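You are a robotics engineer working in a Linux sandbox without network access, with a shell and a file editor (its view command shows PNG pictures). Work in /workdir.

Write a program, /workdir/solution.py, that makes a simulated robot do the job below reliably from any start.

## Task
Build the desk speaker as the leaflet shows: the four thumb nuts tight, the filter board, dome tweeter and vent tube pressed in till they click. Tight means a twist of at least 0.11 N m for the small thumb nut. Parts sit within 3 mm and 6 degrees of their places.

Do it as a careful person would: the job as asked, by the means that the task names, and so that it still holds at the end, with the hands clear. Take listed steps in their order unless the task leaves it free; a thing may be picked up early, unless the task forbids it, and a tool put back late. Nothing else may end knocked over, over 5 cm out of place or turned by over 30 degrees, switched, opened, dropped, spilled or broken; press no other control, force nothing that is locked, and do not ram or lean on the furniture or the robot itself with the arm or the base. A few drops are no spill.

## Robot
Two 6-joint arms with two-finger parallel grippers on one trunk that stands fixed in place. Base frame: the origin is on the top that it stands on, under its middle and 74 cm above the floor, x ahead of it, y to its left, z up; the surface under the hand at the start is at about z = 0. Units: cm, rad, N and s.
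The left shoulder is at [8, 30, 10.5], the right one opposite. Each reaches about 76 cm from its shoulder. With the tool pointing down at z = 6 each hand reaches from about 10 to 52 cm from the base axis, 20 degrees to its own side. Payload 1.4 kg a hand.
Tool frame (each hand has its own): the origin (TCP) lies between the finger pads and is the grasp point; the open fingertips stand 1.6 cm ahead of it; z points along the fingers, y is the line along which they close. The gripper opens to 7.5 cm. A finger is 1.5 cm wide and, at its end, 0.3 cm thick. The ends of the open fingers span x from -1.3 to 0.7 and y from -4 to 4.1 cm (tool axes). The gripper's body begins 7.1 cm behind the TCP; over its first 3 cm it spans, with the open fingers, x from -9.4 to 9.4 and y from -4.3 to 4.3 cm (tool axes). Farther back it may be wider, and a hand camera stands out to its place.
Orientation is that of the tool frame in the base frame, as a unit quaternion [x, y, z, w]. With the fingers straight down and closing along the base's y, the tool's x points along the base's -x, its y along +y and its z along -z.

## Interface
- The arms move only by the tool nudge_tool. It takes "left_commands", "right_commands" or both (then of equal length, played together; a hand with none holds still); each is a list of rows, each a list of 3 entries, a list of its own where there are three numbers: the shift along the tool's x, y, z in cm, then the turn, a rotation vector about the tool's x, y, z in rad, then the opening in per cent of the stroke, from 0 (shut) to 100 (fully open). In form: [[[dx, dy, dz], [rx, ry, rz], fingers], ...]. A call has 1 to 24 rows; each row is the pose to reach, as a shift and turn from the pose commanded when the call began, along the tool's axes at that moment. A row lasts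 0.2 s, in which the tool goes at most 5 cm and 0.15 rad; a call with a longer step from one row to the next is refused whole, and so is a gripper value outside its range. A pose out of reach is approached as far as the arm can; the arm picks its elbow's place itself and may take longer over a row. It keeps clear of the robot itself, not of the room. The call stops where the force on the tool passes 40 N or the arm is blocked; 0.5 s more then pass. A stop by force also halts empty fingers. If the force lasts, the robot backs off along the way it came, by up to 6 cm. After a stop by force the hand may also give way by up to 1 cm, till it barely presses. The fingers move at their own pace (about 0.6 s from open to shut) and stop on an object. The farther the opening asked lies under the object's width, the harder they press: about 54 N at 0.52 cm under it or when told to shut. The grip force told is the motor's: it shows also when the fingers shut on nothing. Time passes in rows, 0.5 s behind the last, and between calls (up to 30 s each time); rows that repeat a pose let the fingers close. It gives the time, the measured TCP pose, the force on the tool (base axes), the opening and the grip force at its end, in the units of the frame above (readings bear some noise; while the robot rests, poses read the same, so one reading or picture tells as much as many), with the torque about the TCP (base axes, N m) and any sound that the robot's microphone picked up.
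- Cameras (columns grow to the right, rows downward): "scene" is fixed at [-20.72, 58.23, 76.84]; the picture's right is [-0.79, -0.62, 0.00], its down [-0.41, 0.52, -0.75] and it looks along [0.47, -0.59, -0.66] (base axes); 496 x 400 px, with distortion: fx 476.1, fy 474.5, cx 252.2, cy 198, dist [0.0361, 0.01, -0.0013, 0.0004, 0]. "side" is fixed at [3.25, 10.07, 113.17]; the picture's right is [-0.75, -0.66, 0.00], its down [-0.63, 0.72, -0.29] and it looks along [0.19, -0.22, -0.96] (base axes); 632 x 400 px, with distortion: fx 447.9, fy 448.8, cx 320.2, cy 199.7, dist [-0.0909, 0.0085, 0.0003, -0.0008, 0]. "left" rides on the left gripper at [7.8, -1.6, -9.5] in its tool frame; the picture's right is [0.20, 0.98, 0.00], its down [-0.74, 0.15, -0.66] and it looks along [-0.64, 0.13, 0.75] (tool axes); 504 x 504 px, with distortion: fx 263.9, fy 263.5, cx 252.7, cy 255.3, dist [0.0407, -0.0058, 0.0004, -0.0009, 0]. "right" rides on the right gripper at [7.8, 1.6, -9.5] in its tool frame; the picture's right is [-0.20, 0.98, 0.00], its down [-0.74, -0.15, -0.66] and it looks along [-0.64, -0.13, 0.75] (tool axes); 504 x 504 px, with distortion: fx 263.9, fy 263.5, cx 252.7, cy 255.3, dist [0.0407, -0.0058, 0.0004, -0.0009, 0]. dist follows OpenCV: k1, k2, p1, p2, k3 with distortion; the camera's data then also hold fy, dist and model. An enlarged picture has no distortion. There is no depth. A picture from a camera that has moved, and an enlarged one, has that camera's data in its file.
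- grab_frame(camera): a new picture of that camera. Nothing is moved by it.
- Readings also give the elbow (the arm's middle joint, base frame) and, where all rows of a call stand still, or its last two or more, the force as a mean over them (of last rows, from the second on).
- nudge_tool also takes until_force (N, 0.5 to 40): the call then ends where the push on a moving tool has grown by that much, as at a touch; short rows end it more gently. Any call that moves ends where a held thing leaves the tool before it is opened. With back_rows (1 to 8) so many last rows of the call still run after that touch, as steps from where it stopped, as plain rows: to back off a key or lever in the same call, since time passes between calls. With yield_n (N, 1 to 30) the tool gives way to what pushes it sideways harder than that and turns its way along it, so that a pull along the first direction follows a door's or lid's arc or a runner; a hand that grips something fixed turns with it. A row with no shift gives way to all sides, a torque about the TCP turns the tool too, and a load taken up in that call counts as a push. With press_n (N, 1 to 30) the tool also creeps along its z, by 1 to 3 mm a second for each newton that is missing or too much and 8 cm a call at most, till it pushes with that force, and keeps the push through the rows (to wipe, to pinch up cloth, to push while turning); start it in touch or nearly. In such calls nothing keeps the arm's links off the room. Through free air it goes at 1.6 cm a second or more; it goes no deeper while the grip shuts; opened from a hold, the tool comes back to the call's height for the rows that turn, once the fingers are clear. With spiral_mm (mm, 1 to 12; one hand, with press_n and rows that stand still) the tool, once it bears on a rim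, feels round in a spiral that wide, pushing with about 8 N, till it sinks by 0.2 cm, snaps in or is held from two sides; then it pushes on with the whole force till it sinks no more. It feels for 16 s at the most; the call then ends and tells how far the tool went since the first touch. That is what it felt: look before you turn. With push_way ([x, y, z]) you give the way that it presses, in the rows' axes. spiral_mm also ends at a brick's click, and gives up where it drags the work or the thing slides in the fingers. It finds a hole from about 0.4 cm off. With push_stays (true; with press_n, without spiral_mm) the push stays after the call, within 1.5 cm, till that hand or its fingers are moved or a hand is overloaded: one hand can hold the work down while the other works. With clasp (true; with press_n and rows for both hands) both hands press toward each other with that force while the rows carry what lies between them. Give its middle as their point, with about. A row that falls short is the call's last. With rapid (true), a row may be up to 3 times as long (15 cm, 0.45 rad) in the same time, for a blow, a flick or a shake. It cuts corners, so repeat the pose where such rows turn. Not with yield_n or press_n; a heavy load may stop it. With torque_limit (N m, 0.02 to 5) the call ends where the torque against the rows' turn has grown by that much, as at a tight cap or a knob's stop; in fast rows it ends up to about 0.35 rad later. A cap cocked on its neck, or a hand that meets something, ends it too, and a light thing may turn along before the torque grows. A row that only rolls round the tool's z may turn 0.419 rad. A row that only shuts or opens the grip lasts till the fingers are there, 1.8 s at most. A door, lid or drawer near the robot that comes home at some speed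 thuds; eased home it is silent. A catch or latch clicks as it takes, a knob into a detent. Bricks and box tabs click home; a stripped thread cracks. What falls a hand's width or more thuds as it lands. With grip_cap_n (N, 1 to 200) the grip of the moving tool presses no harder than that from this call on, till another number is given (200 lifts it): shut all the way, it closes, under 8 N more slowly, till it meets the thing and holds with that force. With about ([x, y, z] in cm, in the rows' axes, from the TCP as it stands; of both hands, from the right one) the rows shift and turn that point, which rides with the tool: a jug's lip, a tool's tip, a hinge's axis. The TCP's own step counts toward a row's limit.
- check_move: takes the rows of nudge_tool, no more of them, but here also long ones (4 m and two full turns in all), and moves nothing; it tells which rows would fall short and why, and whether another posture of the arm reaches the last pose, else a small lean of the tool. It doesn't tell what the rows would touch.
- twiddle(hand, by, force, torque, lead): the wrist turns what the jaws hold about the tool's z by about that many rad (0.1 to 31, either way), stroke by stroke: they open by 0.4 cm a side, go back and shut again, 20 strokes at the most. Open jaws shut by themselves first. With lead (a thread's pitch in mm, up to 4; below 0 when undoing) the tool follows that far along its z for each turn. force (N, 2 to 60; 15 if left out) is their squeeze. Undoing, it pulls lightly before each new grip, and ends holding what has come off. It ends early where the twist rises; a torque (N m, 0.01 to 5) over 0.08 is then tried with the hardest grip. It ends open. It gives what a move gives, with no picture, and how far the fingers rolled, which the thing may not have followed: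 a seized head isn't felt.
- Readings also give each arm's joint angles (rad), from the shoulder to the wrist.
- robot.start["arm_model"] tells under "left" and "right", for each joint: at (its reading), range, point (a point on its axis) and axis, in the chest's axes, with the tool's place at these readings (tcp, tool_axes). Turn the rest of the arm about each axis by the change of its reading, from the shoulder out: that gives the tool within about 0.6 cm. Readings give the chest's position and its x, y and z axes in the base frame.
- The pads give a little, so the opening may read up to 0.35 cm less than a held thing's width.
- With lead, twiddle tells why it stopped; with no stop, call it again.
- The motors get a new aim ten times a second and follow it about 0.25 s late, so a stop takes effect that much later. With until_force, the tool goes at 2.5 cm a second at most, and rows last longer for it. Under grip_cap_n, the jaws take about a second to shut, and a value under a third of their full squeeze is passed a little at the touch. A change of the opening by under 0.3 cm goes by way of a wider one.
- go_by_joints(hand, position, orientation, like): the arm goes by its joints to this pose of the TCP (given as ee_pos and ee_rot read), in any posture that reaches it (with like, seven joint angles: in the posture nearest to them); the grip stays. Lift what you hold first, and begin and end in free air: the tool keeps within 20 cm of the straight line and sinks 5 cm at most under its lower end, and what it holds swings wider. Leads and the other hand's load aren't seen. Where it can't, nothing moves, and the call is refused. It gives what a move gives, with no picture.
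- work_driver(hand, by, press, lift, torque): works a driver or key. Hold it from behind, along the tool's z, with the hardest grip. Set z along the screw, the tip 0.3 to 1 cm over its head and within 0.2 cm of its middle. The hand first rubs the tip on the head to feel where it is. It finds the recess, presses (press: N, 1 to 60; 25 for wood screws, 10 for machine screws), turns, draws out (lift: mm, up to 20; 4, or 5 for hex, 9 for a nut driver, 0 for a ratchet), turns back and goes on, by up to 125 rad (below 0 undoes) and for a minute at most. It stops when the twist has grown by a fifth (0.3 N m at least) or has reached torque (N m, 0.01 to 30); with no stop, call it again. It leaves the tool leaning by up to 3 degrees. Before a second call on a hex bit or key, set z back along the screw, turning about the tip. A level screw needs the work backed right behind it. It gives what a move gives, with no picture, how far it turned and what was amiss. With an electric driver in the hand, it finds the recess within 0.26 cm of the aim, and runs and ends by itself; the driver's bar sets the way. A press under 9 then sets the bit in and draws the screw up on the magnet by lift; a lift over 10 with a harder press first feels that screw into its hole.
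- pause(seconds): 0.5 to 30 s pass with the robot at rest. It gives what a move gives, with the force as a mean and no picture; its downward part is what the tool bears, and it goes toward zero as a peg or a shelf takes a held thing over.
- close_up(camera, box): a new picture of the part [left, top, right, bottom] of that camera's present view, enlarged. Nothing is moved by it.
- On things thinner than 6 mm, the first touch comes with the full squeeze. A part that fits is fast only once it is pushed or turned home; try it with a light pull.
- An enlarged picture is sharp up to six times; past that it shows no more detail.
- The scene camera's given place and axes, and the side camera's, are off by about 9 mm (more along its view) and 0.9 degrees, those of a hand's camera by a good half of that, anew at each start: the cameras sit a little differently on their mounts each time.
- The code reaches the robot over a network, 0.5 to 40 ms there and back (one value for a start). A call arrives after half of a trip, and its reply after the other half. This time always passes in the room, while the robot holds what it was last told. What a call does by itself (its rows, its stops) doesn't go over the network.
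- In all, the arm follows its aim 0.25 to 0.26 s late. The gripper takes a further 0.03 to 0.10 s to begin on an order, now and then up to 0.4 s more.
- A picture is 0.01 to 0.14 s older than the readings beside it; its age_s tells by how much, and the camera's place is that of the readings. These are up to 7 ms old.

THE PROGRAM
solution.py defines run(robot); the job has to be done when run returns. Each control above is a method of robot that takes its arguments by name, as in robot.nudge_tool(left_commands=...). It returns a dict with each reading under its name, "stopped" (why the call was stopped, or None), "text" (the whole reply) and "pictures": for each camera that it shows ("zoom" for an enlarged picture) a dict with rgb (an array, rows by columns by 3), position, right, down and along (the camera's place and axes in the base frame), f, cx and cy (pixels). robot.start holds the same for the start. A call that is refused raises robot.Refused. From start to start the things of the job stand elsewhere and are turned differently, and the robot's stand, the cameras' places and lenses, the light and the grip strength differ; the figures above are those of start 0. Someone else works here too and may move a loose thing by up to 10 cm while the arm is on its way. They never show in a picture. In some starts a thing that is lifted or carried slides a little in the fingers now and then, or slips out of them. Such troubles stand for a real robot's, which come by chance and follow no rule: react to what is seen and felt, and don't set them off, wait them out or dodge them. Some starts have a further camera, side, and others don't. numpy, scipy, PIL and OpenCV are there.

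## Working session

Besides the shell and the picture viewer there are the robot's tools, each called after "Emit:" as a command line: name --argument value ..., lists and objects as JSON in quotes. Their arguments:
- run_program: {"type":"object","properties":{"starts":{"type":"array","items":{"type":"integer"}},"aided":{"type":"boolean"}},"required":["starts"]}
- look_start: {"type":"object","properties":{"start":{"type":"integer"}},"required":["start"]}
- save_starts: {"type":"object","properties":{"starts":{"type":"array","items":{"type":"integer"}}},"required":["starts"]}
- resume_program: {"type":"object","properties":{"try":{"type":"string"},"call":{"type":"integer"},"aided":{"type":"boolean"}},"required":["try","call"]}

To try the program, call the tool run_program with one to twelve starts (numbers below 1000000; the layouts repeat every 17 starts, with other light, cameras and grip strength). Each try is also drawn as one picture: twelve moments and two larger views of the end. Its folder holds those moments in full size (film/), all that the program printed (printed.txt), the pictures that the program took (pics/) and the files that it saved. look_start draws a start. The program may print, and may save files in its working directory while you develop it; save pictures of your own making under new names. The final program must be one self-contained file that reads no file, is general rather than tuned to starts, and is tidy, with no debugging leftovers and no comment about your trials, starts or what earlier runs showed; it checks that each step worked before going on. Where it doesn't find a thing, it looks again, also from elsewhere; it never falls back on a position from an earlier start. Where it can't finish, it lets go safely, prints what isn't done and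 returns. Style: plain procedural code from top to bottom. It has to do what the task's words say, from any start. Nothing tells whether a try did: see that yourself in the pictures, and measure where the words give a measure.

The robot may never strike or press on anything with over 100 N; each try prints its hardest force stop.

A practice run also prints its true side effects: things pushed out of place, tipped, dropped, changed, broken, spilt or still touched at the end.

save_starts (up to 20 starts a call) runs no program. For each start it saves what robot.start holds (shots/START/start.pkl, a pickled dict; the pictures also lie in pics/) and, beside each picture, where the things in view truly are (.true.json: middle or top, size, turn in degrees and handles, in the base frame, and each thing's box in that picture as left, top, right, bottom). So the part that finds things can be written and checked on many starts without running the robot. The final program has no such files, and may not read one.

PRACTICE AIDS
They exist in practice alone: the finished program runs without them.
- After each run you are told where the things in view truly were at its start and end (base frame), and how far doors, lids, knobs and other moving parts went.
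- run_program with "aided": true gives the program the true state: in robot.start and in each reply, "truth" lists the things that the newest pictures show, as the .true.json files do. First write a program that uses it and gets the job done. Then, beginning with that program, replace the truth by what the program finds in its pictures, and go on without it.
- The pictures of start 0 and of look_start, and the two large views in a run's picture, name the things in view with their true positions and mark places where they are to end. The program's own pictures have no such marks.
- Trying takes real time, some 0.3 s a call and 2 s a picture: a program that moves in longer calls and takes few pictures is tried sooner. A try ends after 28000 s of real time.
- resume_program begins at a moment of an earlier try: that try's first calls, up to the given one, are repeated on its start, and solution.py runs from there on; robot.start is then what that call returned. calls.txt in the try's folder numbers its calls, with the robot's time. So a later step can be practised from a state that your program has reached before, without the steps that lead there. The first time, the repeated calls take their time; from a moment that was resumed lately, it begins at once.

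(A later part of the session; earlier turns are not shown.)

```bash
cd /workdir; cat src/5see.py
```

```text
# ---------------------------------------------------------------- looking at things and finding them

PARTS = ["cabinet", "baffle", "holder", "driver", "brace", "ring", "tweeter", "tube", "board"] + ["nut"] * 4 + ["dowel"] * 4
LANDMARKS = ("cabinet", "baffle", "holder", "driver")
# The colour that gives a thing away: its name, the size of the patch and how high that lies.
MARKS = {"cabinet": ("oak", 12, 4), "baffle": ("oak", 11, 2), "holder": ("pale", 8, 1.8), "driver": ("yellow", 5, 4), "brace": ("ply", 4, 1),
         "ring": ("grey", 4, 2), "tweeter": ("black", 4, 2.3), "tube": ("slate", 3, 3), "board": ("blue", 1.8, 2), "nut": ("brass", 1.5, 1),
         "dowel": ("walnut", 0.8, 1.5)}
# How often a thing looks the same in one turn about its z; 0 for round things.
SYMMETRY = {"cabinet": 1, "baffle": 1, "holder": 1, "driver": 4, "brace": 2, "board": 1, "ring": 0, "tweeter": 0, "tube": 0, "nut": 0, "dowel": 0}
# Parts that can topple, and how they lie then.
LYING = {"dowel": pose(ry(np.pi / 2), (-1.5, 0, 0.39)), "nut": pose(ry(np.pi / 2), (-0.96, 0, 0.886)), "tube": pose(ry(1.433), (-2.2, 0, 1.486))}
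GRID_X, GRID_Y = np.arange(-25.0, 100), np.arange(-85.0, 100)
CELLS = np.stack(np.meshgrid(GRID_X, GRID_Y, [0.0], indexing="ij"), -1).reshape(-1, 3)


def unfound(kind):
    return dict(kind=kind, shape=SHAPES[kind], state="missing", failed=[], cramped=False, astray=W["begun"])


def known(*states):
    return [thing for thing in W["things"] if thing["state"] in (states or ("loose", "held", "fitted"))]


def loose(kind):
    return [thing for thing in known("loose") if thing["kind"] == kind]


def one(kind):
    return next(thing for thing in W["things"] if thing["kind"] == kind)


def work():
    """The piece of the speaker that shows best from above."""
    return one("baffle") if one("baffle")["state"] == "fitted" else one("cabinet")


def limbs(hand):
    return list(zip(LIMBS, true_chain(hand, W[hand]["q"])[0][[0, 2, 3, 4, 5]]))


def scene_of(view, skip=None):
    back = inv(where(view["camera"]))
    bodies = [(SHAPES["mat"], np.eye(4)), (MAST, np.eye(4))] + limbs("left") + limbs("right")
    bodies += [(thing["shape"], where(thing)) for thing in [W["left"], W["right"]] + known() if thing is not skip]
    return [(body, back @ T) for body, T in bodies]


def mat_pixels(camera, image, weight):
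    """The pixels that show the mat: they have the commonest greenish hue in the camera's pictures, however warm or cool its cast."""
    hues, edges = image[..., 1:] - np.float32(COLOURS["mat"][0][1:]), np.linspace(-0.355, 0.355, 72)
    camera["hues"] += weight * np.histogram2d(*hues[::3, ::3].reshape(-1, 2).T, [edges, edges])[0]
    casts = np.stack(np.meshgrid(*[edges[1:] - 0.005] * 2, indexing="ij"), -1).reshape(-1, 2)
    odds = np.exp(-(casts @ (1, 1) / 0.14) ** 2 - (casts @ (1, -1) / 0.4) ** 2) * (np.abs(casts @ (1, 1)) < 0.2)
    found = casts[np.argmax((cv2.GaussianBlur(camera["hues"], (0, 0), 1.5).ravel() + 2) * odds)]
    return image[np.abs(hues - found).max(2) < 0.1]


def develop(name, picture):
    """Takes out a picture's distortion and colour cast; the green mat is the reference."""
    camera, rgb = W["cameras"][name], picture["rgb"]
    focal, centre = np.array([picture["f"], picture.get("fy", picture["f"])]), np.array([picture["cx"], picture["cy"]])
    if picture.get("dist") is not None:
        K = np.array([[focal[0], 0, centre[0]], [0, focal[1], centre[1]], [0, 0, 1]])
        maps = cv2.initUndistortRectifyMap(K, np.array(picture["dist"], float), None, K, rgb.shape[1::-1], cv2.CV_32FC1)
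        rgb = cv2.remap(rgb, *maps, cv2.INTER_LINEAR, borderMode=cv2.BORDER_REPLICATE)
    smooth = cv2.GaussianBlur(rgb.astype(np.float32), (0, 0), 0.7)
    image, breadth = tones(smooth), min(1, 264 / focal[0]) ** 2
    green = mat_pixels(camera, image, breadth)
    weight = len(green) / image[..., 0].size * breadth
    if len(green) > 200:
        camera["balance"] += (np.median(green, 0) - COLOURS["mat"][0] - camera["balance"]) * weight / (weight + camera["trust"])
        camera["trust"] = min(1.0, camera["trust"] + weight)
    return dict(camera=camera, smooth=smooth, image=(image - camera["balance"]).astype(np.float32), balance=camera["balance"].copy(),
                pic=DEV["pics"],  #DEV
                focal=focal, centre=centre, size=np.array(rgb.shape[1::-1]), maps={})


def snap(name, points=None):
    """A new picture from a camera, enlarged round these points of the base frame if there are any."""
    if points is None:
        return develop(name, call("grab_frame", camera=name)["pictures"][name])
    camera = W["cameras"][name]
    uv, size = project(camera, apply(inv(where(camera)), points)), camera["size"]
    half = np.clip(np.ptp(uv, axis=0).max() / 2 + 12, 45, size.min() / 2 - 1)
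    middle = np.clip((uv.min(0) + uv.max(0)) / 2, half, size - half - 1)
    return develop(name, call("close_up", camera=name, box=np.r_[middle - half, middle + half].tolist())["pictures"]["zoom"])


def around(thing, margin):
    """Corners of a box round a thing."""
    points = apply(where(thing), thing["shape"]["points"])
    return np.stack(np.meshgrid(*np.c_[points.min(0) - margin, points.max(0) + margin]), -1).reshape(-1, 3)


def bolt_turn(view, T, others):
    """How far the driver is turned from a pose, by the light that comes through its four bolt holes; None if they don't show."""
    angles = np.radians(np.arange(45, 405, 0.25))
    points = apply(T, np.c_[4.7 * np.cos(angles), 4.7 * np.sin(angles), np.full(len(angles), 3.82)])
    uv = project(view, points)
    depth, _, which = cast([(SHAPES["driver"], T)] + others, rays_of(view, uv))
    clear = minimum_filter1d((which == 0) & (depth > points[:, 2] - 0.6) & in_view(view, uv, 3), 21, mode="wrap")
    ring = lookup(view["image"], uv[None])[0]
    light = (ring - median_filter(ring, (101, 1), mode="wrap")) * (1, 2, 2)
    light = np.where(light[:, 0] > -0.03, np.minimum(np.linalg.norm(light, axis=1), 0.35), 0) * clear
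    folded = gaussian_filter1d(light.reshape(4, -1).sum(0), 5, mode="wrap")
    peak = folded.argmax()
    folded = np.roll(folded, 180 - peak) - np.median(folded)
    note("bolts", peak / 4, folded[180], np.delete(folded, np.s_[150:211]).max(), view["focal"][0] / points[0, 2])  #DEV
    if view["focal"][0] < 7 * points[0, 2] or folded[180] < max(0.15, 1.5 * np.delete(folded, np.s_[150:211]).max()):
        return None
    offset = np.average(np.arange(-20, 21), weights=np.maximum(folded[160:201] - 0.3 * folded[180], 0))
    return np.radians(((peak + offset) / 4 + 45) % 90 - 45)


def best_fit(view, thing, others, T, cov, enough, gate):
    """Share of the edges found, pose, information and share of right colours of the best fit near a pose."""
    body, best = thing["shape"], (0, T, None, 0)
    blur = blur_of(view, body, T, cov)
    for attempt in range(3 if blur > 4 else 2):
        start = search(view, body, T, 2 * cov, others) if blur > 4 or attempt else T
        fitted, information, share = refine(view, body, start, T, cov, others)
        change, colours = untwist(inv(T) @ fitted), agreement(view, body, fitted, others)[2]
        if change @ np.linalg.solve(cov, change) < gate and colours > 0.5 and share > best[0]:
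            best = share, fitted, information, colours
        if best[0] > enough + 0.15 * (blur > 8):
            break
    note_fit(view, thing, T, best, blur, cov, others)  #DEV
    return best


def accept(view, thing, fit, others):
    _, T, information, _ = fit
    turn = bolt_turn(view, T, others) if thing["kind"] == "driver" else None
    if turn is not None:
        note("bolt turn", np.degrees(turn))  #DEV
        loosen(thing, [0, 0, 0, 0, 0, abs(turn) if abs(turn) > 0.025 else 0])
        T, information = T @ at(0, 0, 0, turn), information + np.diag([0, 0, 0, 0, 0, 0.006 ** -2])
    fuse(view["camera"], thing, T, information)


def resting(T, sideways, yaw, height=0.02, lean=0.002):
    """Covariance, in a thing's own axes, of a thing that rests on the bench."""
    A = adjoint(pose(T[:3, :3].T))
    return A @ np.diag(np.square([sideways, sideways, height, lean, lean, yaw])) @ A.T


def sight(view, thing, least=0.4, shifts=(0,)):
    """Fits a thing where it is expected, or shifted by about so many cm.

    True if it is there, False if it plainly isn't, None if the picture can't tell."""
    others, (T, _, cov) = scene_of(view, thing), relative(view["camera"], thing)
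    part, pixels, match, behind = agreement(view, thing["shape"], T, others)
    if pixels < 40 or part < 0.25 and pixels < 5000:
        return None
    for shift in shifts if part > 0.5 or pixels > 12000 else shifts[:1]:
        slack, far = resting(where(thing), shift, min(0.3, 0.15 * shift), 0, 0), shift > 0.5
        fit = best_fit(view, thing, others, T, cov + slack, least + 0.1 + 0.1 * far, 20 if far else 45)
        if fit[0] > least + 0.12 * far and fit[3] > 0.75 * far:
            if shift:
                loosen(one("cabinet") if thing["state"] == "fitted" else thing, slack)
            if far and np.linalg.norm(fit[1][:3, 3] - T[:3, 3]) > 1.2:
                note("MOVED", thing["kind"], untwist(inv(T) @ fit[1]))  #DEV
                W["disturbed"] = True
            accept(view, thing, fit, others)
            return True
    return False if match < 0.35 and behind > 0.45 and part > 0.6 and pixels > 80 else None


def ways_to_rest(thing):
    """A thing stands upright, unless it has gone astray during the job; then it may have toppled."""
    standing = at(0, 0, {"baffle": 0.8, "brace": 0.6}.get(thing["kind"], 0))
    return [standing, LYING[thing["kind"]]] if thing["astray"] and thing["kind"] in LYING else [standing]


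def unexplained(view):
    """Mask of the pixels in which nothing known stands before the bench."""
    columns, rows = (np.arange(1.5, n, 4) for n in view["size"])
    which = cast(scene_of(view), rays_of(view, np.stack(np.meshgrid(columns, rows), -1).reshape(-1, 2)))[2]
    return cv2.resize((which == 0).reshape(len(rows), -1).astype(np.float32), tuple(view["size"].tolist()))


def spots_of(view, kind, free):
    """Places on the bench where the picture shows a patch of the thing's colour."""
    colour, size, height = MARKS[kind]
    step, camera = size / 4, where(view["camera"])
    grid = np.stack(np.meshgrid(np.arange(-18, 92, step), np.arange(-75, 90, step), [height], indexing="ij"), -1)[:, :, 0]
    seen = apply(inv(camera), grid)
    uv = project(view, seen)
    sharp = (seen[..., 2] > 4) & (view["focal"][0] * size > (4 if size < 2 else 14) * seen[..., 2]) & (camera[2, 3] > 0.25 * seen[..., 2])
    patch = np.minimum(1, 3 * lookup(colour_map(view, colour) * (colour_map(view, "mat") < 0.15) * free, uv)) * sharp
    mat = cv2.blur(lookup(colour_map(view, "mat"), uv), (13, 13))
    score, spots = (cv2.blur(patch, (4, 4)) - 0.8 * cv2.blur(patch, (13, 13))) * (mat > 0.08), []
    while len(spots) < 6 and score.max() > 0.22:
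        i, j = np.unravel_index(score.argmax(), score.shape)
        spots.append(grid[i, j])
        score[np.linalg.norm(grid - grid[i, j], axis=2) < max(1.1 * size, 2.5)] = 0
    return spots


def discover(view, thing, spot):
    """Tries whether a missing thing lies at a spot, in each way and turn."""
    kind, body, others = thing["kind"], thing["shape"], scene_of(view)
    back, size, trials = inv(where(view["camera"])), MARKS[kind][1], []
    propped = (0.6, 0.05) if kind == "baffle" else ()
    steps = np.linspace(-1, 1, 15) * max(0.6 * size, 1.6)
    shifts = np.stack(np.meshgrid(steps, steps, [0.0]), -1).reshape(-1, 3)
    reach = max(2, min(0.6, body["radius"] / 6) * view["focal"][0] / apply(back, spot)[2])
    for rest in ways_to_rest(thing):
        folds, turns = 1 if rest[2, 2] < 0.99 else 0 if body["turned"] else SYMMETRY[kind], []
        for yaw in np.arange(0, 2 * np.pi / folds - 0.01, np.pi / 10) if folds else [0]:
            T = at(spot[0], spot[1], 0, yaw) @ rest
            scores = colour_scores(view, body, back @ T, others, np.c_[shifts @ T[:3, :3], 0 * shifts], reach)
            turns.append((scores.max(), at(*shifts[scores.argmax()]) @ T))
        trials += sorted(turns, key=lambda turn: -turn[0])[:3]
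    best = (0, None, None)
    for score, T in trials:
        put(thing, None, T, resting(T, max(0.1 * size, 0.35), 0.15, *propped))
        expected, _, cov = relative(view["camera"], thing)
        start = search(view, body, expected, resting(T, max(0.1 * size, 0.35), 0.15, *propped) + 0.05 * cov, others)
        fitted, information, share = refine(view, body, start, expected, cov, others)
        part, pixels, match, _ = agreement(view, body, fitted, others)
        note("try", view["camera"]["name"], kind, T[:2, 3], f"score {score:.2f} share {share:.2f} part {part:.2f} px {pixels:.0f} match {match:.2f}")  #DEV
        change = untwist(inv(expected) @ fitted)
        share -= 0.05 * (T[2, 2] < 0.5)
        if part > 0.55 and pixels > 50 and match > (0.6 if kind == "dowel" else 0.7) and share > best[0] and change @ np.linalg.solve(cov, change) < 30:
            best = share, fitted, information
    if best[0] < (0.58 if kind == "dowel" else 0.5):
        return False
    T = inv(back) @ best[1]
    rest = max(ways_to_rest(thing), key=lambda way: way[2, :3] @ T[2, :3])
    T = upright(T @ inv(rest), 0) @ rest
    middle = apply(T, body["middle"]) + [(0.6 * a, 0.6 * b, 0) for a, b in CORNERS]
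    if kind not in LANDMARKS and np.median(distances(middle, [(other["shape"], where(other)) for other in known()], 1.0, False)) < 0:
        return False
    for other in known():
        if other["kind"] == kind and np.linalg.norm(where(other)[:3, 3] - T[:3, 3]) < 1 + 3 * doubt(view["camera"], other):
            return False
    put(thing, None, T, resting(T, 6, 0.5, *propped))
    fuse(view["camera"], thing, *refine(view, body, best[1], *relative(view["camera"], thing)[::2], others)[:2])
    thing.update(state="loose", lead=0.0)
    note_found(thing)  #DEV
    if kind == "holder" and one("brace")["state"] == "missing":
        thing["shape"], one("brace")["state"] = SHAPES["empty holder"], "loose"
        put(one("brace"), thing, at(0, 0, 0.6), [0.06, 0.4, 0.05, 0.003, 0.02, 0.01])
    return True


def lose(thing):
    note("lost", thing["kind"], where(thing)[:3, 3])  #DEV
    W["unseen"] = np.maximum(W["unseen"], np.where(np.linalg.norm(CELLS - where(thing)[:3, 3], axis=1) < 14, 6, 0.3))
    thing.update(state="missing", astray=W["begun"])


def doubt(viewer, thing):
    """By how many cm a thing may be off, as seen from a camera or hand."""
    return np.sqrt(np.trace(relative(viewer, thing)[2][:3, :3]))


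def check_ends(view, thing):
    """Weighs a thing's pose against the one turned end for end, which looks much the same from afar."""
    others, T, cov = scene_of(view, thing), relative(view["camera"], thing)[0], np.diag(np.square([0.15] * 3 + [0.02] * 3))
    as_it_is, turned = (refine(view, thing["shape"], P, P, cov, others)[2] for P in (T, T @ at(0, 0, 0, np.pi)))
    thing["lead"] += as_it_is - turned
    if thing["lead"] < -0.1:
        note("FLIP", thing["kind"], thing["lead"])  #DEV
        T, thing["lead"] = where(thing) @ at(0, 0, 0, np.pi), -thing["lead"]
        put(thing, None, T, resting(T, 0.5, 0.03, *((0.3, 0.03) if thing["kind"] == "baffle" else ())))
        sight(view, thing)


def observe(view, kinds=PARTS):
    """Checks the loose things in a picture, looks for the missing ones and notes what it shows of the bench."""
    for thing in [work() if thing["kind"] == "cabinet" else thing for thing in known("loose") if thing["kind"] in kinds]:
        unsure, big = doubt(view["camera"], thing), thing["kind"] in LANDMARKS
        seen = sight(view, thing, 0.45, (0, 4) if big else (0,)) if unsure < 0.7 * thing["shape"]["radius"] else None
        if seen and thing["kind"] in ("cabinet", "baffle") and thing["lead"] < 0.5 and not (thing is work() and known("fitted")):
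            check_ends(view, thing)
        if seen is False and unsure < 1:
            W["disturbed"] |= big
            if thing is not work() or not known("fitted"):
                lose(thing)
    free, back = unexplained(view), inv(where(view["camera"]))
    for kind in dict.fromkeys(thing["kind"] for thing in known("missing") if thing["kind"] in kinds):
        if kind == "brace" and one("holder")["state"] == "missing":
            continue
        for spot in spots_of(view, kind, free):
            thing = next((thing for thing in known("missing") if thing["kind"] == kind), None)
            if thing and lookup(free, project(view, apply(back, spot))[None, None]) > 0.3 and discover(view, thing, spot):
                free = unexplained(view)
    note_bench(view, free)
    if kinds is PARTS:
        seen = apply(back, CELLS)
        scale = view["focal"][0] / np.linalg.norm(seen, axis=1) * (seen[:, 2] > 1) * in_view(view, project(view, seen), 0)
        mat, _, bench = masks_at(view, seen).T
        W["unseen"] *= 1 - np.interp(scale, (2, 6), (0, 1)) * np.where(bench, np.where(mat, 0.9, 0.45), 0.04)


def note_bench(view, free):
    """Marks where a picture shows the mat and where something white, as the wall and the leaflet are, and maps the bench anew."""
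    image, camera = view["image"], dict(view["camera"])
    white = ((image[..., 0] > 0.15) & (np.abs(image[..., 1]) < 0.09) & (np.abs(image[..., 2]) < 0.13)).astype(np.float32)
    mat = (cv2.blur((colour_map(view, "mat") > 0.08).astype(np.float32), (5, 5)) > 0.85).astype(np.float32)
    view["masks"] = np.dstack([mat, cv2.blur(white, (15, 15)) > 0.4, free > 0.9]).astype(np.uint8)
    if camera["name"] in HANDS:
        camera["on"] = dict(hand=camera["name"], q=camera["on"]["q"])
    if view["focal"][0] < 1.1 * camera["focal"]:
        earlier = [k for k, kept in enumerate(W["views"]) if kept["camera"]["name"] == camera["name"]]
        if len(earlier) > (13 if camera["name"] in HANDS else 2):
            del W["views"][earlier[-1]]
        W["views"].append(dict(camera=camera, masks=view["masks"], focal=view["focal"], centre=view["centre"]))
        map_bench()


def masks_at(view, seen):
    return lookup(view["masks"], project(view, seen)[None])[0] * (seen[:, 2:] > 1)


def find_leaflet(white, bare):
    """Pose of the leaflet's stand, whose footprint juts out from the wall; None if the map shows none."""
    offsets, best = np.stack(np.meshgrid(*[np.arange(-30, 31)] * 2, [0], indexing="ij"), -1)[:, :, 0], (1.1, None)
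    for yaw in np.radians(np.arange(-105, 106, 3)):
        depth, across, _ = np.moveaxis(offsets @ rz(yaw), -1, 0)
        zones = [(np.abs(depth - middle) <= deep) & (np.abs(across - side) <= wide)
                 for middle, deep, side, wide in ((4.5, 4, 0, 21.5), (-1.5, 2, 0, 21.5), (5.5, 5, 24, 2.5), (5.5, 5, -24, 2.5))]
        inside, before, left, right = (cv2.filter2D(np.float32(white) - bare, -1, zone / zone.sum(), borderType=cv2.BORDER_CONSTANT) for zone in zones)
        score = (inside - before / 2 - (left + right) / 4) * (inside > 0.7) * (before < -0.3) * (np.maximum(left, right) < 0.4) * (left + right < -0.5)
        if score.max() > best[0]:
            best = score.max(), at(*CELLS[score.argmax()], yaw)
    note("leaflet", best[0], best[1] is not None and (best[1][:2, 3], np.degrees(untwist(best[1])[5])))  #DEV
    return best[1]


def wall_or_bench(white, bare):
    """The cells of the bench and those behind its longest white edge; white beyond the other edges is the floor."""
    if bare.sum() < 500:
        return np.ones(len(CELLS), bool)
    beyond = CELLS[:, :2] @ np.array([rz(yaw)[:2, 0] for yaw in np.radians(np.arange(0, 360, 4))]).T
    beyond -= np.percentile(beyond[bare], 99.5, axis=0)
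    length = np.sum(beyond[white & (beyond.max(1) < 12)] > 0, 0)
    return (beyond.max(1) < 0) | np.any(beyond[:, length >= 0.75 * length.max()] > -2, 1)


def map_bench():
    """Works out which cells are bare mat, and how high the white obstacles can be."""
    votes, height = np.zeros((len(CELLS), 3)), np.full(len(CELLS), 45.0)
    for view in W["views"]:
        back = inv(where(view["camera"]))
        masks = masks_at(view, apply(back, CELLS))
        votes += masks * masks[:, 2:]
        for z in (2, 4, 7, 10, 14, 18, 24, 30):
            height = np.where(masks_at(view, apply(back, CELLS + (0, 0, z)))[:, 0], np.minimum(height, z), height)
    grid = (len(GRID_X), len(GRID_Y))
    W["bare"] = (votes[:, 0] > 0.3 * votes[:, 2]) | W["vacated"]
    white = ((votes[:, 1] > 0.45 * votes[:, 2]) & ~W["bare"]).astype(np.uint8).reshape(grid)
    white = cv2.morphologyEx(cv2.morphologyEx(white, cv2.MORPH_OPEN, np.ones((3, 3))), cv2.MORPH_CLOSE, np.ones((15, 15)))
    white = white * wall_or_bench(white.ravel() > 0, W["bare"]).reshape(grid)
    leaflet = find_leaflet(white, W["bare"].reshape(grid))
    W["fixtures"] = [(MAST, np.eye(4))] + ([] if leaflet is None else [(LEAFLET, leaflet)])
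    if leaflet is not None:
        white[np.all(np.abs(apply(inv(leaflet), CELLS) - (8, 0, 0)) < (11, 26, 1), 1).reshape(grid)] = 0
    tall = cv2.morphologyEx((white * (~W["bare"] * height).reshape(grid)).astype(np.float32), cv2.MORPH_OPEN, np.ones((5, 5)))
    W["tall"] = cv2.dilate(tall, np.ones((11, 11)))
    outside, inside = (cv2.distanceTransform(mask.astype(np.uint8), cv2.DIST_L2, 5) for mask in (tall < 5, tall >= 5))
    W["to tall"] = outside - inside
    W["sighted"] = votes[:, 2] > 0
    bare, other = (mask.reshape(grid).astype(np.uint8) for mask in (W["bare"], W["sighted"] & ~W["bare"]))
    empty = cv2.morphologyEx(bare, cv2.MORPH_CLOSE, np.ones((9, 9))) > cv2.morphologyEx(other, cv2.MORPH_OPEN, np.ones((2, 2)))
    W["space"] = cv2.distanceTransform(empty.astype(np.uint8), cv2.DIST_L2, 5).ravel()
```

```bash
cd /workdir; cat src/4fit.py; cat dev/build.py dev/go.sh dev/sum.sh; cat dev/devlib.py 2>/dev/null | head -150
```

```text
# ---------------------------------------------------------------- fitting a shape to a picture

def cast(scene, rays):
    """Depth, colour and index of what the camera's rays meet first; scene lists (shape, pose in the camera)."""
    depth, colour, which = np.full(len(rays), 1e4), np.zeros(len(rays), int), np.full(len(rays), -1)
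    unit = rays / np.linalg.norm(rays, axis=1)[:, None]
    for n, (body, T) in enumerate(scene):
        centre = apply(T, body["middle"])
        near = np.nonzero(centre @ centre - np.maximum(unit @ centre, 0) ** 2 < body["radius"] ** 2)[0]
        if not len(near):
            continue
        normals = body["planes"][:, :3]
        slope = (rays[near] @ T[:3, :3]).astype(np.float32) @ normals.T + np.float32(1e-9)
        t = -(normals @ inv(T)[:3, 3] + body["planes"][:, 3]).astype(np.float32) / slope
        enter = np.maximum.reduceat(np.where(slope < 0, t, -1e4), body["starts"], axis=1)
        leave = np.minimum.reduceat(np.where(slope > 0, t, 1e4), body["starts"], axis=1)
        tint = np.tile(body["colour"], (len(near), 1))
        for h in np.nonzero(body["hole"])[0]:
            first, last = enter[:, h:h + 1], leave[:, h:h + 1]
            inside = (first < last) & (enter[:, :h] > first - 0.01) & (enter[:, :h] < last) & ~body["hole"][:h]
            enter[:, :h] = np.where(inside, last + 0.005, enter[:, :h])
            tint[:, :h][inside] = body["colour"][h]
        enter[(enter >= leave) | (enter < 0) | body["hole"]] = 1e4
        nearest = np.arange(len(near)), enter.argmin(1)
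        front = enter[nearest] < depth[near]
        depth[near[front]], colour[near[front]], which[near[front]] = enter[nearest][front], tint[nearest][front], n
    return depth, colour, which


def tones(rgb):
    v = np.log(np.asarray(rgb, np.float32) + 8)
    return np.stack([v.mean(-1), v[..., 0] - v[..., 1], v[..., 2] - v[..., 1]], -1)


def likeness(image, colour):
    """How well pixels match a colour, from 0 to 1. A finger is darker and duller than whatever is behind it."""
    if colour not in COLOURS:
        vivid = np.tanh(2.5 * (image[..., 0] + 3 * np.hypot(image[..., 1], image[..., 2] + 0.02) + 0.15))
        return (1 + vivid) / 2 if colour == "backdrop" else (1 - vivid) / 2
    mean, spread = np.array(COLOURS[colour], np.float32)
    return 1 / (1 + np.sum(((image - mean) / spread) ** 2, -1) / 6) ** 3


def colour_map(view, colour):
    if colour not in view["maps"]:
        view["maps"][colour] = likeness(view["image"], colour)
    return view["maps"][colour]


def lookup(image, uv):
    return cv2.remap(image, np.ascontiguousarray(uv, np.float32), None, cv2.INTER_LINEAR)


def project(view, points):
    return points[..., :2] / np.maximum(points[..., 2:], 0.1) * view["focal"] + view["centre"]


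def rays_of(view, uv):
    return np.c_[(uv - view["centre"]) / view["focal"], np.ones(len(uv))]


def in_view(view, uv, margin):
    return np.all((uv > margin) & (uv < view["size"] - 1 - margin), -1)


def flow(view, T, points):
    """Motion of the body's points in the picture for a small shift and turn of the body in its own axes."""
    p = apply(T, points)
    J = np.zeros((len(p), 2, 3))
    J[:, [0, 1], [0, 1]], J[:, :, 2] = view["focal"] / p[:, 2:], -view["focal"] * p[:, :2] / p[:, 2:] ** 2
    J = J @ T[:3, :3]
    return np.concatenate([J, np.cross(points[:, None], J)], 2)


def outline(view, body, T, others, count):
    """Points on the visible edges of a body, their normals in the picture and the colours at both sides."""
    a, b = body["points"][body["ends"][:, 0]], body["points"][body["ends"][:, 1]]
    facing = np.einsum("ijk,ik->ij", body["faces"], inv(T)[:3, 3] - a) > 0
    edge = (facing[:, 0] != facing[:, 1]) | (np.sum(body["faces"][:, 0] * body["faces"][:, 1], 1) < 0.8)
    edge &= (apply(T, a)[:, 2] > 1) & (apply(T, b)[:, 2] > 1)
    a, b = a[edge], b[edge]
    along = project(view, apply(T, b)) - project(view, apply(T, a))
    length = np.minimum(np.linalg.norm(along, axis=1), 1200) + 1e-6
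    marks = np.arange(0.5, length.sum(), max(2.0, length.sum() / count))
    k = np.searchsorted(np.cumsum(length), marks)
    points = a[k] + ((np.cumsum(length)[k] - marks) / length[k])[:, None] * (b - a)[k]
    z, uv = apply(T, points)[:, 2], project(view, apply(T, points))
    normal = along[k, ::-1] * [1, -1] / (np.linalg.norm(along[k], axis=1)[:, None] + 1e-9)
    scene = [(body, T)] + others
    keep = np.nonzero(in_view(view, uv, 5))[0]
    keep = keep[cast(scene, rays_of(view, uv[keep]))[0] > z[keep] - 0.06]
    beside = np.vstack([uv[keep] - 2 * normal[keep], uv[keep] + 2 * normal[keep]])
    depth, colour, which = (v.reshape(2, -1) for v in cast(scene, rays_of(view, beside)))
    z, step = z[keep], 2 * z[keep] / view["focal"][0]
    shows = (colour[0] != colour[1]) | (np.abs(np.sum(z / depth, 0) - 2) * z > 0.5 * step)
    good = shows & np.any(which == 0, 0) & np.all((which == 0) | (depth > z - 3 * step), 0)
    return points[keep[good]], uv[keep[good]], normal[keep[good]], colour[:, good]


def colour_scores(view, body, T, others, shifts, reach):
    """How well the colours at both sides of the edges agree, for each small change of the pose."""
    points, uv, normal, _ = outline(view, body, T, others, 500)
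    if len(uv) < 8:
        return np.full(len(shifts), -4.0)
    probes = np.vstack([uv - reach * normal, uv + reach * normal])
    colours = cast([(body, T)] + others, rays_of(view, probes))[1]
    J = np.tile(flow(view, T, points), (2, 1, 1)).astype(np.float32)
    places = probes.astype(np.float32) + np.einsum("nia,ka->kni", J, shifts.astype(np.float32), optimize=True)
    scores = [np.log(0.03 + lookup(colour_map(view, COLOUR_NAMES[c]), places[:, colours == c])).sum(1) for c in np.unique(colours)]
    return sum(scores) / len(probes)


def blur_of(view, body, T, cov):
    """By how many pixels the body may be off."""
    J = flow(view, T, body["middle"] + np.vstack([np.eye(3), -np.eye(3)]) * body["radius"] * 0.3)
    return np.sqrt(np.median(np.einsum("nia,ab,nib->n", J, cov, J)))


def search(view, body, T, cov, others):
    """Coarse pose, by drawing poses ever closer round those whose colours agree best."""
    x, spread, weights = np.zeros(6), cov, np.linspace(1, 0.05, 25) ** 2
    scale = view["focal"][0] / max(apply(T, body["middle"])[2], 3)
    for turn in range(6):
        shifts = W["rng"].standard_normal((1500 if turn < 2 else 500, 6)) @ np.linalg.cholesky(spread).T
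        reach = np.clip(0.4 * blur_of(view, body, T, spread), 2, max(2, min(0.45, body["radius"] / 6) * scale))
        draws = x + shifts
        scores = 60 * colour_scores(view, body, T @ twist(x), others, shifts, reach) - 0.5 * np.sum(draws @ np.linalg.inv(cov) * draws, 1)
        best = draws[np.argsort(-scores)[:25]]
        x, spread = weights @ best / weights.sum(), 0.8 * np.cov(best.T, aweights=weights) + 0.12 * spread
    return T @ twist(x)


def edge_candidates(view, uv, normal, colours):
    """Offsets along each normal where an edge shows, and how much it looks like the expected one."""
    line = uv[:, None] + np.arange(-13, 14)[None, :, None] * normal[:, None]
    rgb = sum(lookup(view["smooth"], line + k * normal[:, None, ::-1] * [1, -1]) for k in (-1, 0, 1)) / 3
    profile, change = tones(rgb) - view["balance"], rgb[:, 4:-2] - rgb[:, 2:-4]
    step = np.sqrt(change.mean(2) ** 2 + 2 * (change[..., 0] - change[..., 1]) ** 2 + (change[..., 2] - change[..., 1]) ** 2)
    power = 1 / (1 + (0.08 * (rgb[:, 3:-3].mean(2) + 25) / (step + 1e-6)) ** 2)
    for side, beside in zip(colours, (profile[:, :-6], profile[:, 6:])):
        for c in np.unique(side):
            power[side == c] *= 0.1 + likeness(beside[side == c], COLOUR_NAMES[c]) ** 0.5
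    before, middle, after = step[:, :-2], step[:, 1:-1], step[:, 2:]
    peak = (middle >= before) & (middle > after)
    offsets = np.arange(-9, 10) + 0.5 * (before - after) / np.minimum(before - 2 * middle + after, -1e-6)
    return np.where(peak, offsets, 99), power[:, 1:-1] * peak


def refine(view, body, T, prior, cov, others):
    """Gauss-Newton fit of the edges. Returns the pose, its information and the share of the edges found."""
    belief = np.linalg.inv(cov)
    for span in (9, 5, 3, 2):
        points, uv, normal, colours = outline(view, body, T, others, 1600)
        if len(uv) < 8:
            return T, np.zeros((6, 6)), 0.0
        offsets, power = edge_candidates(view, uv, normal, colours)
        J = np.einsum("ni,nia->na", normal, flow(view, T, points)) * [1, 1, 1, 1, 1, not body["turned"]]
        x, gap = np.zeros(6), untwist(inv(prior) @ T)
        for width in np.geomspace(span, span / 2, 4):
            error = offsets - (J @ x)[:, None]
            weight = power / (1 + (error / width) ** 2) ** 2
            chosen = np.arange(len(uv)), weight.argmax(1)
            w = weight[chosen] * min(1, 40 / (weight[chosen].sum() + 1e-9)) / max(0.7, width / 2) ** 2
            information = (J.T * w) @ J
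            x = x + np.linalg.solve(information + belief, J.T @ (w * error[chosen]) - belief @ (gap + x))
        T = T @ twist(x)
    return T, information, float(np.mean(weight[chosen] > 0.12))


def agreement(view, body, T, others):
    """The share of a body that is in sight, how many pixels that is, and the shares of them in its colours and in those behind it."""
    corners = apply(T, body["points"])
    if corners[:, 2].max() < 2:
        return 0, 0, 0, 0
    corners = project(view, corners[corners[:, 2] > 1])
    low, high = np.clip(corners.min(0), -300, 800), np.clip(corners.max(0), -300, 800)
    uv = np.stack(np.meshgrid(*np.linspace(low, high, 24).T), -1).reshape(-1, 2)
    uv = uv[cast([(body, T)], rays_of(view, uv))[2] == 0]
    _, colours, which = cast([(body, T)] + others, rays_of(view, uv))
    seen = (which == 0) & in_view(view, uv, 2)
    if not seen.any():
        return 0, 0, 0, 0
    pixels = lookup(view["image"], uv[None, seen])[0]
    like = np.array([likeness(pixels, name) for name in COLOUR_NAMES])
    own, behind = (like[c, np.arange(len(pixels))] for c in (colours[seen], cast(others, rays_of(view, uv[seen]))[1]))
    area = seen.sum() * np.prod(high - low) / 23 ** 2
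    return seen.mean(), area, np.mean(own > np.maximum(0.04, like[0])), np.mean(behind > np.maximum(0.04, own))
import sys,glob,re
mode=sys.argv[1] if len(sys.argv)>1 else 'dev'
parts=[open(f).read().rstrip('\n') for f in sorted(glob.glob('/workdir/src/*.py'))]
if mode!='final': parts.insert(1,open('/workdir/dev/devlib.py').read())
parts+=[open(f).read() for f in sys.argv[2:]]
s='\n\n\n'.join(parts)+'\n'
s=''.join(l for l in s.splitlines(True) if not l.rstrip().endswith('#DEV' if mode=='final' else '#FINAL')).replace('  #FINAL','')
compile(s,'solution.py','exec')
open('/workdir/dev/lib.py' if mode=='lib' else '/workdir/solution.py','w').write(s)
#!/bin/bash
# go.sh [stop] [resume pickle]  -> dev build
echo "DEV['stop']=${1:-99}; DEV['resume']='$2'" > /tmp/opt.py
cd /workdir && python3 dev/build.py dev /tmp/opt.py ${@:3}
#!/bin/bash
# sum.sh NNN : one line per start
for d in $(ls -d /workdir/runs/$1_start* | sort -V); do python3 - $d <<'P'
import sys,re
L=open(sys.argv[1]+'/log.txt').read().split('\n'); out=[]; t=0
for l in L:
    w=l.split()
    if len(w)<2: continue
    m=re.search(r' t=([\d.]+)',l); t=m.group(1) if m else t
    k=w[1]
    if k=='CHECKPOINT': out.append('|'+w[3]+':')
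    elif k=='PLAN': out.append('NOPLAN' if w[3]=='None' else w[3][2]+w[5].strip(',')+('>' if 'False' in l else ''))
    elif k in('DRAG','BRING'): out.append(f' {k}{"(none)" if w[-1] in ("None","False") else ""} ')
    elif k=='tile': out.append('.')
    elif k=='scan': out.append(',')
    elif k=='ENTER': out.append('e')
    elif k=='PUSH': out.append('p')
    elif k=='PRESS': out.append('!')
    elif k=='SWING': out.append(f'[{w[2][0]}{float(w[3])*57.3:.0f} {float(w[4]):.1f}]')
    elif k=='STROKE' and w[3]!='22': out.append('t')
    elif k=='TIGHTENED': out.append('T' if int(w[2])>=2 and float(w[3])<.3 else '(loose)')
    elif k=='explore': out.append('*')
    elif k=='pause': out.append('BEGIN ')
    elif k=='PLACED': out.append({'True':'+','None':'?','False':'X'}[w[3]])
    elif k in('lost','dropped','SLID','FAILED','MOVED','WRONG','PUTAWAY','JAM','MAKEWAY','FLIP'): out.append(f' {k}({w[2]}) ')
    elif 'no route' in l and out[-1:]!=['~']: out.append('~')
    elif k=='rss': out.append(f' || t={t} calls {w[0]} rss {w[2]} cpu {float(w[4]):.0f} wall {float(w[8]):.0f}')
    if k=='HELDUP': out.append(' HELDUP ')
    if k=='sag': out.append('s')
    if 'leant' in l: out.append(' LEANT ')
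    if 'heard: pop' in l: out.append(' POP ')
    if 'thud' in l: out.append(' THUD ')
    if 'crack' in l: out.append(' CRACK ')
print(sys.argv[1].split('start')[-1],''.join(out))
P
done
import builtins, time, pickle, os, gzip
np.set_printoptions(precision=2, suppress=True, linewidth=200)
DEV = dict(file=None, calls=[], n=0, pics=0, truth={}, save=True, t0=time.time(), cpu0=time.process_time(), max_calls=1400, max_pics=560, max_cpu=900, max_wall=4200)
class Budget(BaseException): pass
SHORT={'desk speaker cabinet':'cabinet','damping ring':'ring','window brace':'brace','walnut dowel':'dowel','front baffle':'baffle','bass driver':'driver','filter board':'board','small thumb nut':'nut','dome tweeter':'tweeter','bass vent tube':'tube'}
def note(*a):
    if DEV['file'] is None: DEV['file'] = open('log.txt', 'w')
    builtins.print(f"[{DEV['n']}]", *a, file=DEV['file'], flush=True)
def truth_error(thing):
    L = [t for t in DEV['truth'] or [] if SHORT.get(t['name']) == thing['kind'] and 'centre' in t]
    if not L: return ''
    T = where(thing); c = apply(T, thing['shape']['middle'])
    t = min(L, key=lambda t: np.linalg.norm(c - t['centre']))
    return f"err {c - t['centre']} tilt {t['tilt']}"
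def note_found(thing):
    T = where(thing); note('FOUND', thing['kind'], T[:3, 3], f"yaw {np.degrees(np.arctan2(T[1,0],T[0,0])):.0f}", truth_error(thing))
START = int(os.getcwd().split('start')[-1]) if 'start' in os.getcwd() else -1
DEV['skip'] = {}; DEV['fits'] = []
def note_fit(view, thing, T, best, blur, cov, others):
    keep_fit(dict(n=DEV['n'], pic=view['pic'], camera=view['camera']['name'], balance=view['balance'], kind=thing['kind'], state=thing.get('state'), body=thing['shape'], T=T, cov=cov, others=others, fitted=best[1], share=best[0]))
    d = untwist(inv(T) @ best[1])
    note('fit', view['camera']['name'], f"pic{view.get('pic')}", thing['kind'], thing.get('state', ''), f"share {best[0]:.2f} col {best[3]:.2f} blur {blur:.1f} d", d[:3], np.degrees(d[3:]).round(1))
    view.setdefault('fits', []).append((thing['shape'], best[1], scene_of(view, thing), best[0]))
    if DEV['save'] and view['focal'][0] > 280 and view['camera']['name'] in HANDS: cv2.imwrite(f"f{view['pic']:03d}.jpg", overlay(view))
def overlay(view):
    img = np.clip(view['smooth'][:, :, ::-1], 0, 255).astype(np.uint8).copy()
    for body, T, others, s in view.get('fits', []):
        for u in outline(view, body, T, others, 900)[1]: cv2.circle(img, tuple(np.round(u * 16).astype(int).tolist()), 9, (255, 0, 255) if s > .4 else (0, 0, 255), -1, cv2.LINE_AA, 4)
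    return img
def note_call(name, arguments, reply):
    DEV['n'] += 1
    if DEV['n'] > DEV['max_calls'] or DEV['pics'] > DEV['max_pics'] or time.process_time() - DEV['cpu0'] > DEV['max_cpu'] or time.time() - DEV['t0'] > DEV['max_wall']: raise Budget()
    if reply.get('truth'): DEV['truth'] = reply['truth'] if isinstance(reply['truth'], list) else reply['truth']['things']
    DEV['all'].update({t['name']: t for t in DEV['truth'] or []})
    DEV['pics'] += len(reply.get('pictures') or {})
    keep = {k: v for k, v in reply.items() if k != 'pictures'}
    keep['pictures'] = {c: {a: b for a, b in p.items() if a != 'rgb'} for c, p in (reply.get('pictures') or {}).items()}
    DEV['calls'].append((name, arguments, keep))
    if 'time' in reply:
        h = arguments.get('hand') or ('left' if 'left_commands' in arguments else 'right')
        extra = {k: v for k, v in arguments.items() if not k.endswith('commands') and k != 'hand'}
        odd = [l for l in reply['text'].split('\n') if not l.startswith(('time', 'left', 'right', 'chest', 'stopped')) or 'reach' in l]
        note(name, h, f"t={reply['time']:.1f} rows {len(arguments.get(h + '_commands', []))}", extra or '', 'at', where(W[h])[:3, 3], 'lag', (W[h]['aimed'] @ twist(np.r_[tuple(arguments[h + '_commands'][-1][:2])]))[:3, 3] - reply[h + '_ee_pos'] if name == 'nudge_tool' else '', 'F', reply[h + '_ft_force'], 'gap', reply[h + '_finger_gap'], reply[h + '_grasp_force'], (reply['stopped'] or '')[:62], *odd)
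def note_end():
    pickle.dump(DEV['calls'], open('calls.pkl', 'wb')); pickle.dump(DEV['fits'], open('fits.pkl', 'wb'))
    for t in known(): note('end', t['kind'], t['state'], where(t)[:3, 3], truth_error(t))
    note('rss', __import__('resource').getrusage(0).ru_maxrss // 1024, 'cpu', time.process_time(), 'pics', DEV['pics'], 'wall', time.time() - DEV['t0'])
DEV['stop'] = 99; DEV['resume'] = None
def checkpoint(k):
    W['step'] = k; note('CHECKPOINT step', k, 'call', DEV['n'], f"cpu {time.process_time() - DEV['cpu0']:.0f} wall {time.time() - DEV['t0']:.0f}")
    pickle.dump(({a: b for a, b in W.items() if a != 'robot'}, DEV['n'], DEV['pics'], DEV['all']), gzip.open(f'ck{k}.pkl', 'wb', 1))
def resumed(robot):
    if not DEV['resume']: return False
    w, DEV['n'], DEV['pics'], DEV['all'] = pickle.load(gzip.open(DEV['resume'], 'rb')); W.clear(); W.update(w, robot=robot)
    W.setdefault('clicked', False); W.setdefault('vacated', np.zeros(len(CELLS), bool))
    for t in W['things']: t.setdefault('failed', []); t.setdefault('astray', False); t.setdefault('lead', 1); t.setdefault('cramped', False)
    W['begun'] = True
    for t in W['things']: t['shape'] = SHAPES['empty holder' if t['kind'] == 'holder' and t['state'] != 'missing' else t['kind']]
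    return True
def truth_place(thing):
    """true place of the thing in the true cabinet's frame"""
    L = [t for t in DEV['truth'] or [] if SHORT.get(t['name']) == thing['kind'] and 'centre' in t]; c = DEV['all'].get('desk speaker cabinet')
    if not L or not c: return ''
    C = at(*c['centre'][:2], 0, np.radians(c['yaw'])); m = apply(inv(where(one('cabinet'))) @ where(thing), thing['shape']['middle'])
    t = min(L, key=lambda t: np.linalg.norm(apply(inv(C), t['centre']) - m))
    return f"TRUE in cabinet {apply(inv(C), t['centre'])} foot {t['foot_top_z']} yaw {t['yaw'] - c['yaw']:.0f} tilt {t['tilt']} cabinet {c['centre']} {c['yaw']}"
DEV['all'] = {}

def keep_fit(f):
    names = {id(b): k for k, b in SHAPES.items()}; names.update({id(b): k for k, b in enumerate(LIMBS)}); names[id(MAST)] = 'MAST'
    for h in HANDS: names[id(W[h]['shape'])] = (h, W[h]['drawn'])
    f['body'] = names.get(id(f['body']), f['kind']); f['others'] = [(names.get(id(b)), T) for b, T in f['others']]; DEV['fits'].append(f)
def body_of(k): return gripper_shape(*k) if isinstance(k, tuple) else MAST if k == 'MAST' else LIMBS[k] if isinstance(k, int) else SHAPES[k]
def go_on(k):
    note('FAILED', k, STEPS[k][0]); return STEPS[k][0] not in ('baffle', 'driver') and not W['left']['load'] and not W['right']['load']
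```

```bash
cd /workdir; grep -n -E "dropped|lost|FOUND|PLAN|FAILED|DRAG|scan|tile" runs/019_start136/log.txt | tail -32 | cut -c1-170; ls runs/019_start136 | head -30 | tr '\n' ' '; cat /tmp/t11.py; grep -n "baffle" runs/019_start136/log.txt | tail -12 | cut -c1-200
```

```text
91:[21] FOUND tube [48.01 -9.    0.  ] yaw -0 
99:[21] FOUND nut [ 48.26 -44.38  -0.  ] yaw -0 
101:[21] FOUND nut [ 51.59 -34.43  -0.  ] yaw 0 
106:[21] FOUND dowel [ 27.15 -34.03  -0.  ] yaw 0 
109:[21] FOUND dowel [ 44.4  -36.84   0.  ] yaw -0 
115:[22] scan left 16.4365724662896
129:[23] FOUND tweeter [46.37 -1.   -0.  ] yaw -0 
133:[23] FOUND board [ 46.63 -18.71  -0.  ] yaw -15 
139:[23] FOUND dowel [ 24.7  -30.67  -0.  ] yaw -0 
141:[23] FOUND dowel [ 53.33 -24.88  -0.  ] yaw -0 
145:[24] scan left 13.926736693599604
156:[25] FOUND nut [30.18 -4.75  0.  ] yaw -0 
158:[25] FOUND nut [ 19.87 -40.     0.  ] yaw 0 
164:[27] scan right 14.364978531590186
179:[29] scan right 15.87449056366627
191:[31] scan right 14.500072993581393
225:[37] PLAN board ('right', 0, 16, 0, True, 1.18) 
274:[60] PLAN ring ('right', 0, 16, 23, True, 1.02) 
321:[83] PLAN brace ('right', 0, 0, 0, True, 0.84) 
373:[111] PLAN dowel ('right', 0, 0, 22, True, 0.44) 
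418:[133] PLAN dowel ('right', 0, 0, 23, True, 0.56) 
460:[154] PLAN dowel ('right', 0, 16, 1, True, 0.78) 
536:[192] PLAN dowel ('right', 0, 0, 23, True, 0.42) 
576:[213] PLAN baffle ('left', 0, 8, 0, True, 1.57) 
594:[223] dropped baffle
595:[223] lost baffle [28.62 31.22  4.14]
596:[223] tile scene 1445.9671558282184 [29.  29.   0.5]
606:[224] FOUND baffle [28.57 30.86 -0.17] yaw -176 
607:[224] PLAN baffle None 
608:[224] DRAG baffle False
609:[224] PLAN baffle None cramped
610:[224] FAILED 7 baffle
calls.pkl calls.txt ck0.pkl ck1.pkl ck2.pkl ck3.pkl ck4.pkl ck5.pkl ck6.pkl ck7.pkl f019.jpg f020.jpg f022.jpg f023.jpg f024.jpg f027.jpg f028.jpg f030.jpg f031.jpg f032.jpg f035.jpg f036.jpg f037.jpg f039.jpg f040.jpg f041.jpg f042.jpg f045.jpg f046.jpg f047.jpg import sys; sys.path.insert(0,'/workdir/dev')
from fake import *
import collections
from_ck(sys.argv[1]); kind=sys.argv[2]
for t in known(): print(t['kind'],t['state'][0],where(t)[:3,3].round(1),end='; ')
print(); print([ (T[:2,3],np.degrees(untwist(T)[5])) for b,T in W['fixtures']])
nut=loose(kind)[0]; start=where(nut); print(np.degrees(untwist(start)[3:]))
for hand in HANDS:
    bodies=obstacles(hand,nut,arms=False); best=[]
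    for way in grips_of(kind):
        G=grip_pose(*way)
        if (start@G)[2,2]>-0.3: continue
        low,high=start@G,backed(nut,start@G)
        if strain(hand,[low,high]) is None: continue
        tools=[low @ twist(untwist(inv(low) @ high) * share) for share in (0, 0.25, 0.6, 1)]
        qs=[rough_readings(hand,T) for T in tools]; B=bodies+[(nut['shape'],start)]
        cl=clearance(hand,qs,hand_points(hand,way[0][5]),B,tools)
        best.append((float(cl.min().round(2)),GRIPS[kind].index(way[0]),round(np.degrees(way[1])),way[2],qs[cl.argmin()],why(hand,readings_for(hand,tools[cl.argmin()]),hand_points(hand,way[0][5]),B)))
    best.sort(key=lambda b:-b[0]); print(hand,len(best))
    for b in best[:5]: print(b)
print('spots',len(free_spots(nut)), len(list(stops_for(nut,1.2))))
589:[222] fit left pic86 baffle held share 0.00 col 0.00 blur 10.0 d [0. 0. 0.] [0. 0. 0.]
594:[223] dropped baffle
595:[223] lost baffle [28.62 31.22  4.14]
603:[224] try scene baffle [29.61 28.64] score -1.44 share 0.84 part 0.96 px 11694 match 0.95
604:[224] try scene baffle [29.61 27.69] score -1.55 share 0.81 part 0.96 px 11750 match 0.94
605:[224] try scene baffle [29.61 27.69] score -1.58 share 0.51 part 0.96 px 12067 match 0.82
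606:[224] FOUND baffle [28.57 30.86 -0.17] yaw -176 
607:[224] PLAN baffle None 
608:[224] DRAG baffle False
609:[224] PLAN baffle None cramped
610:[224] FAILED 7 baffle
614:[225] end baffle loose [28.57 30.86 -0.17] 
```

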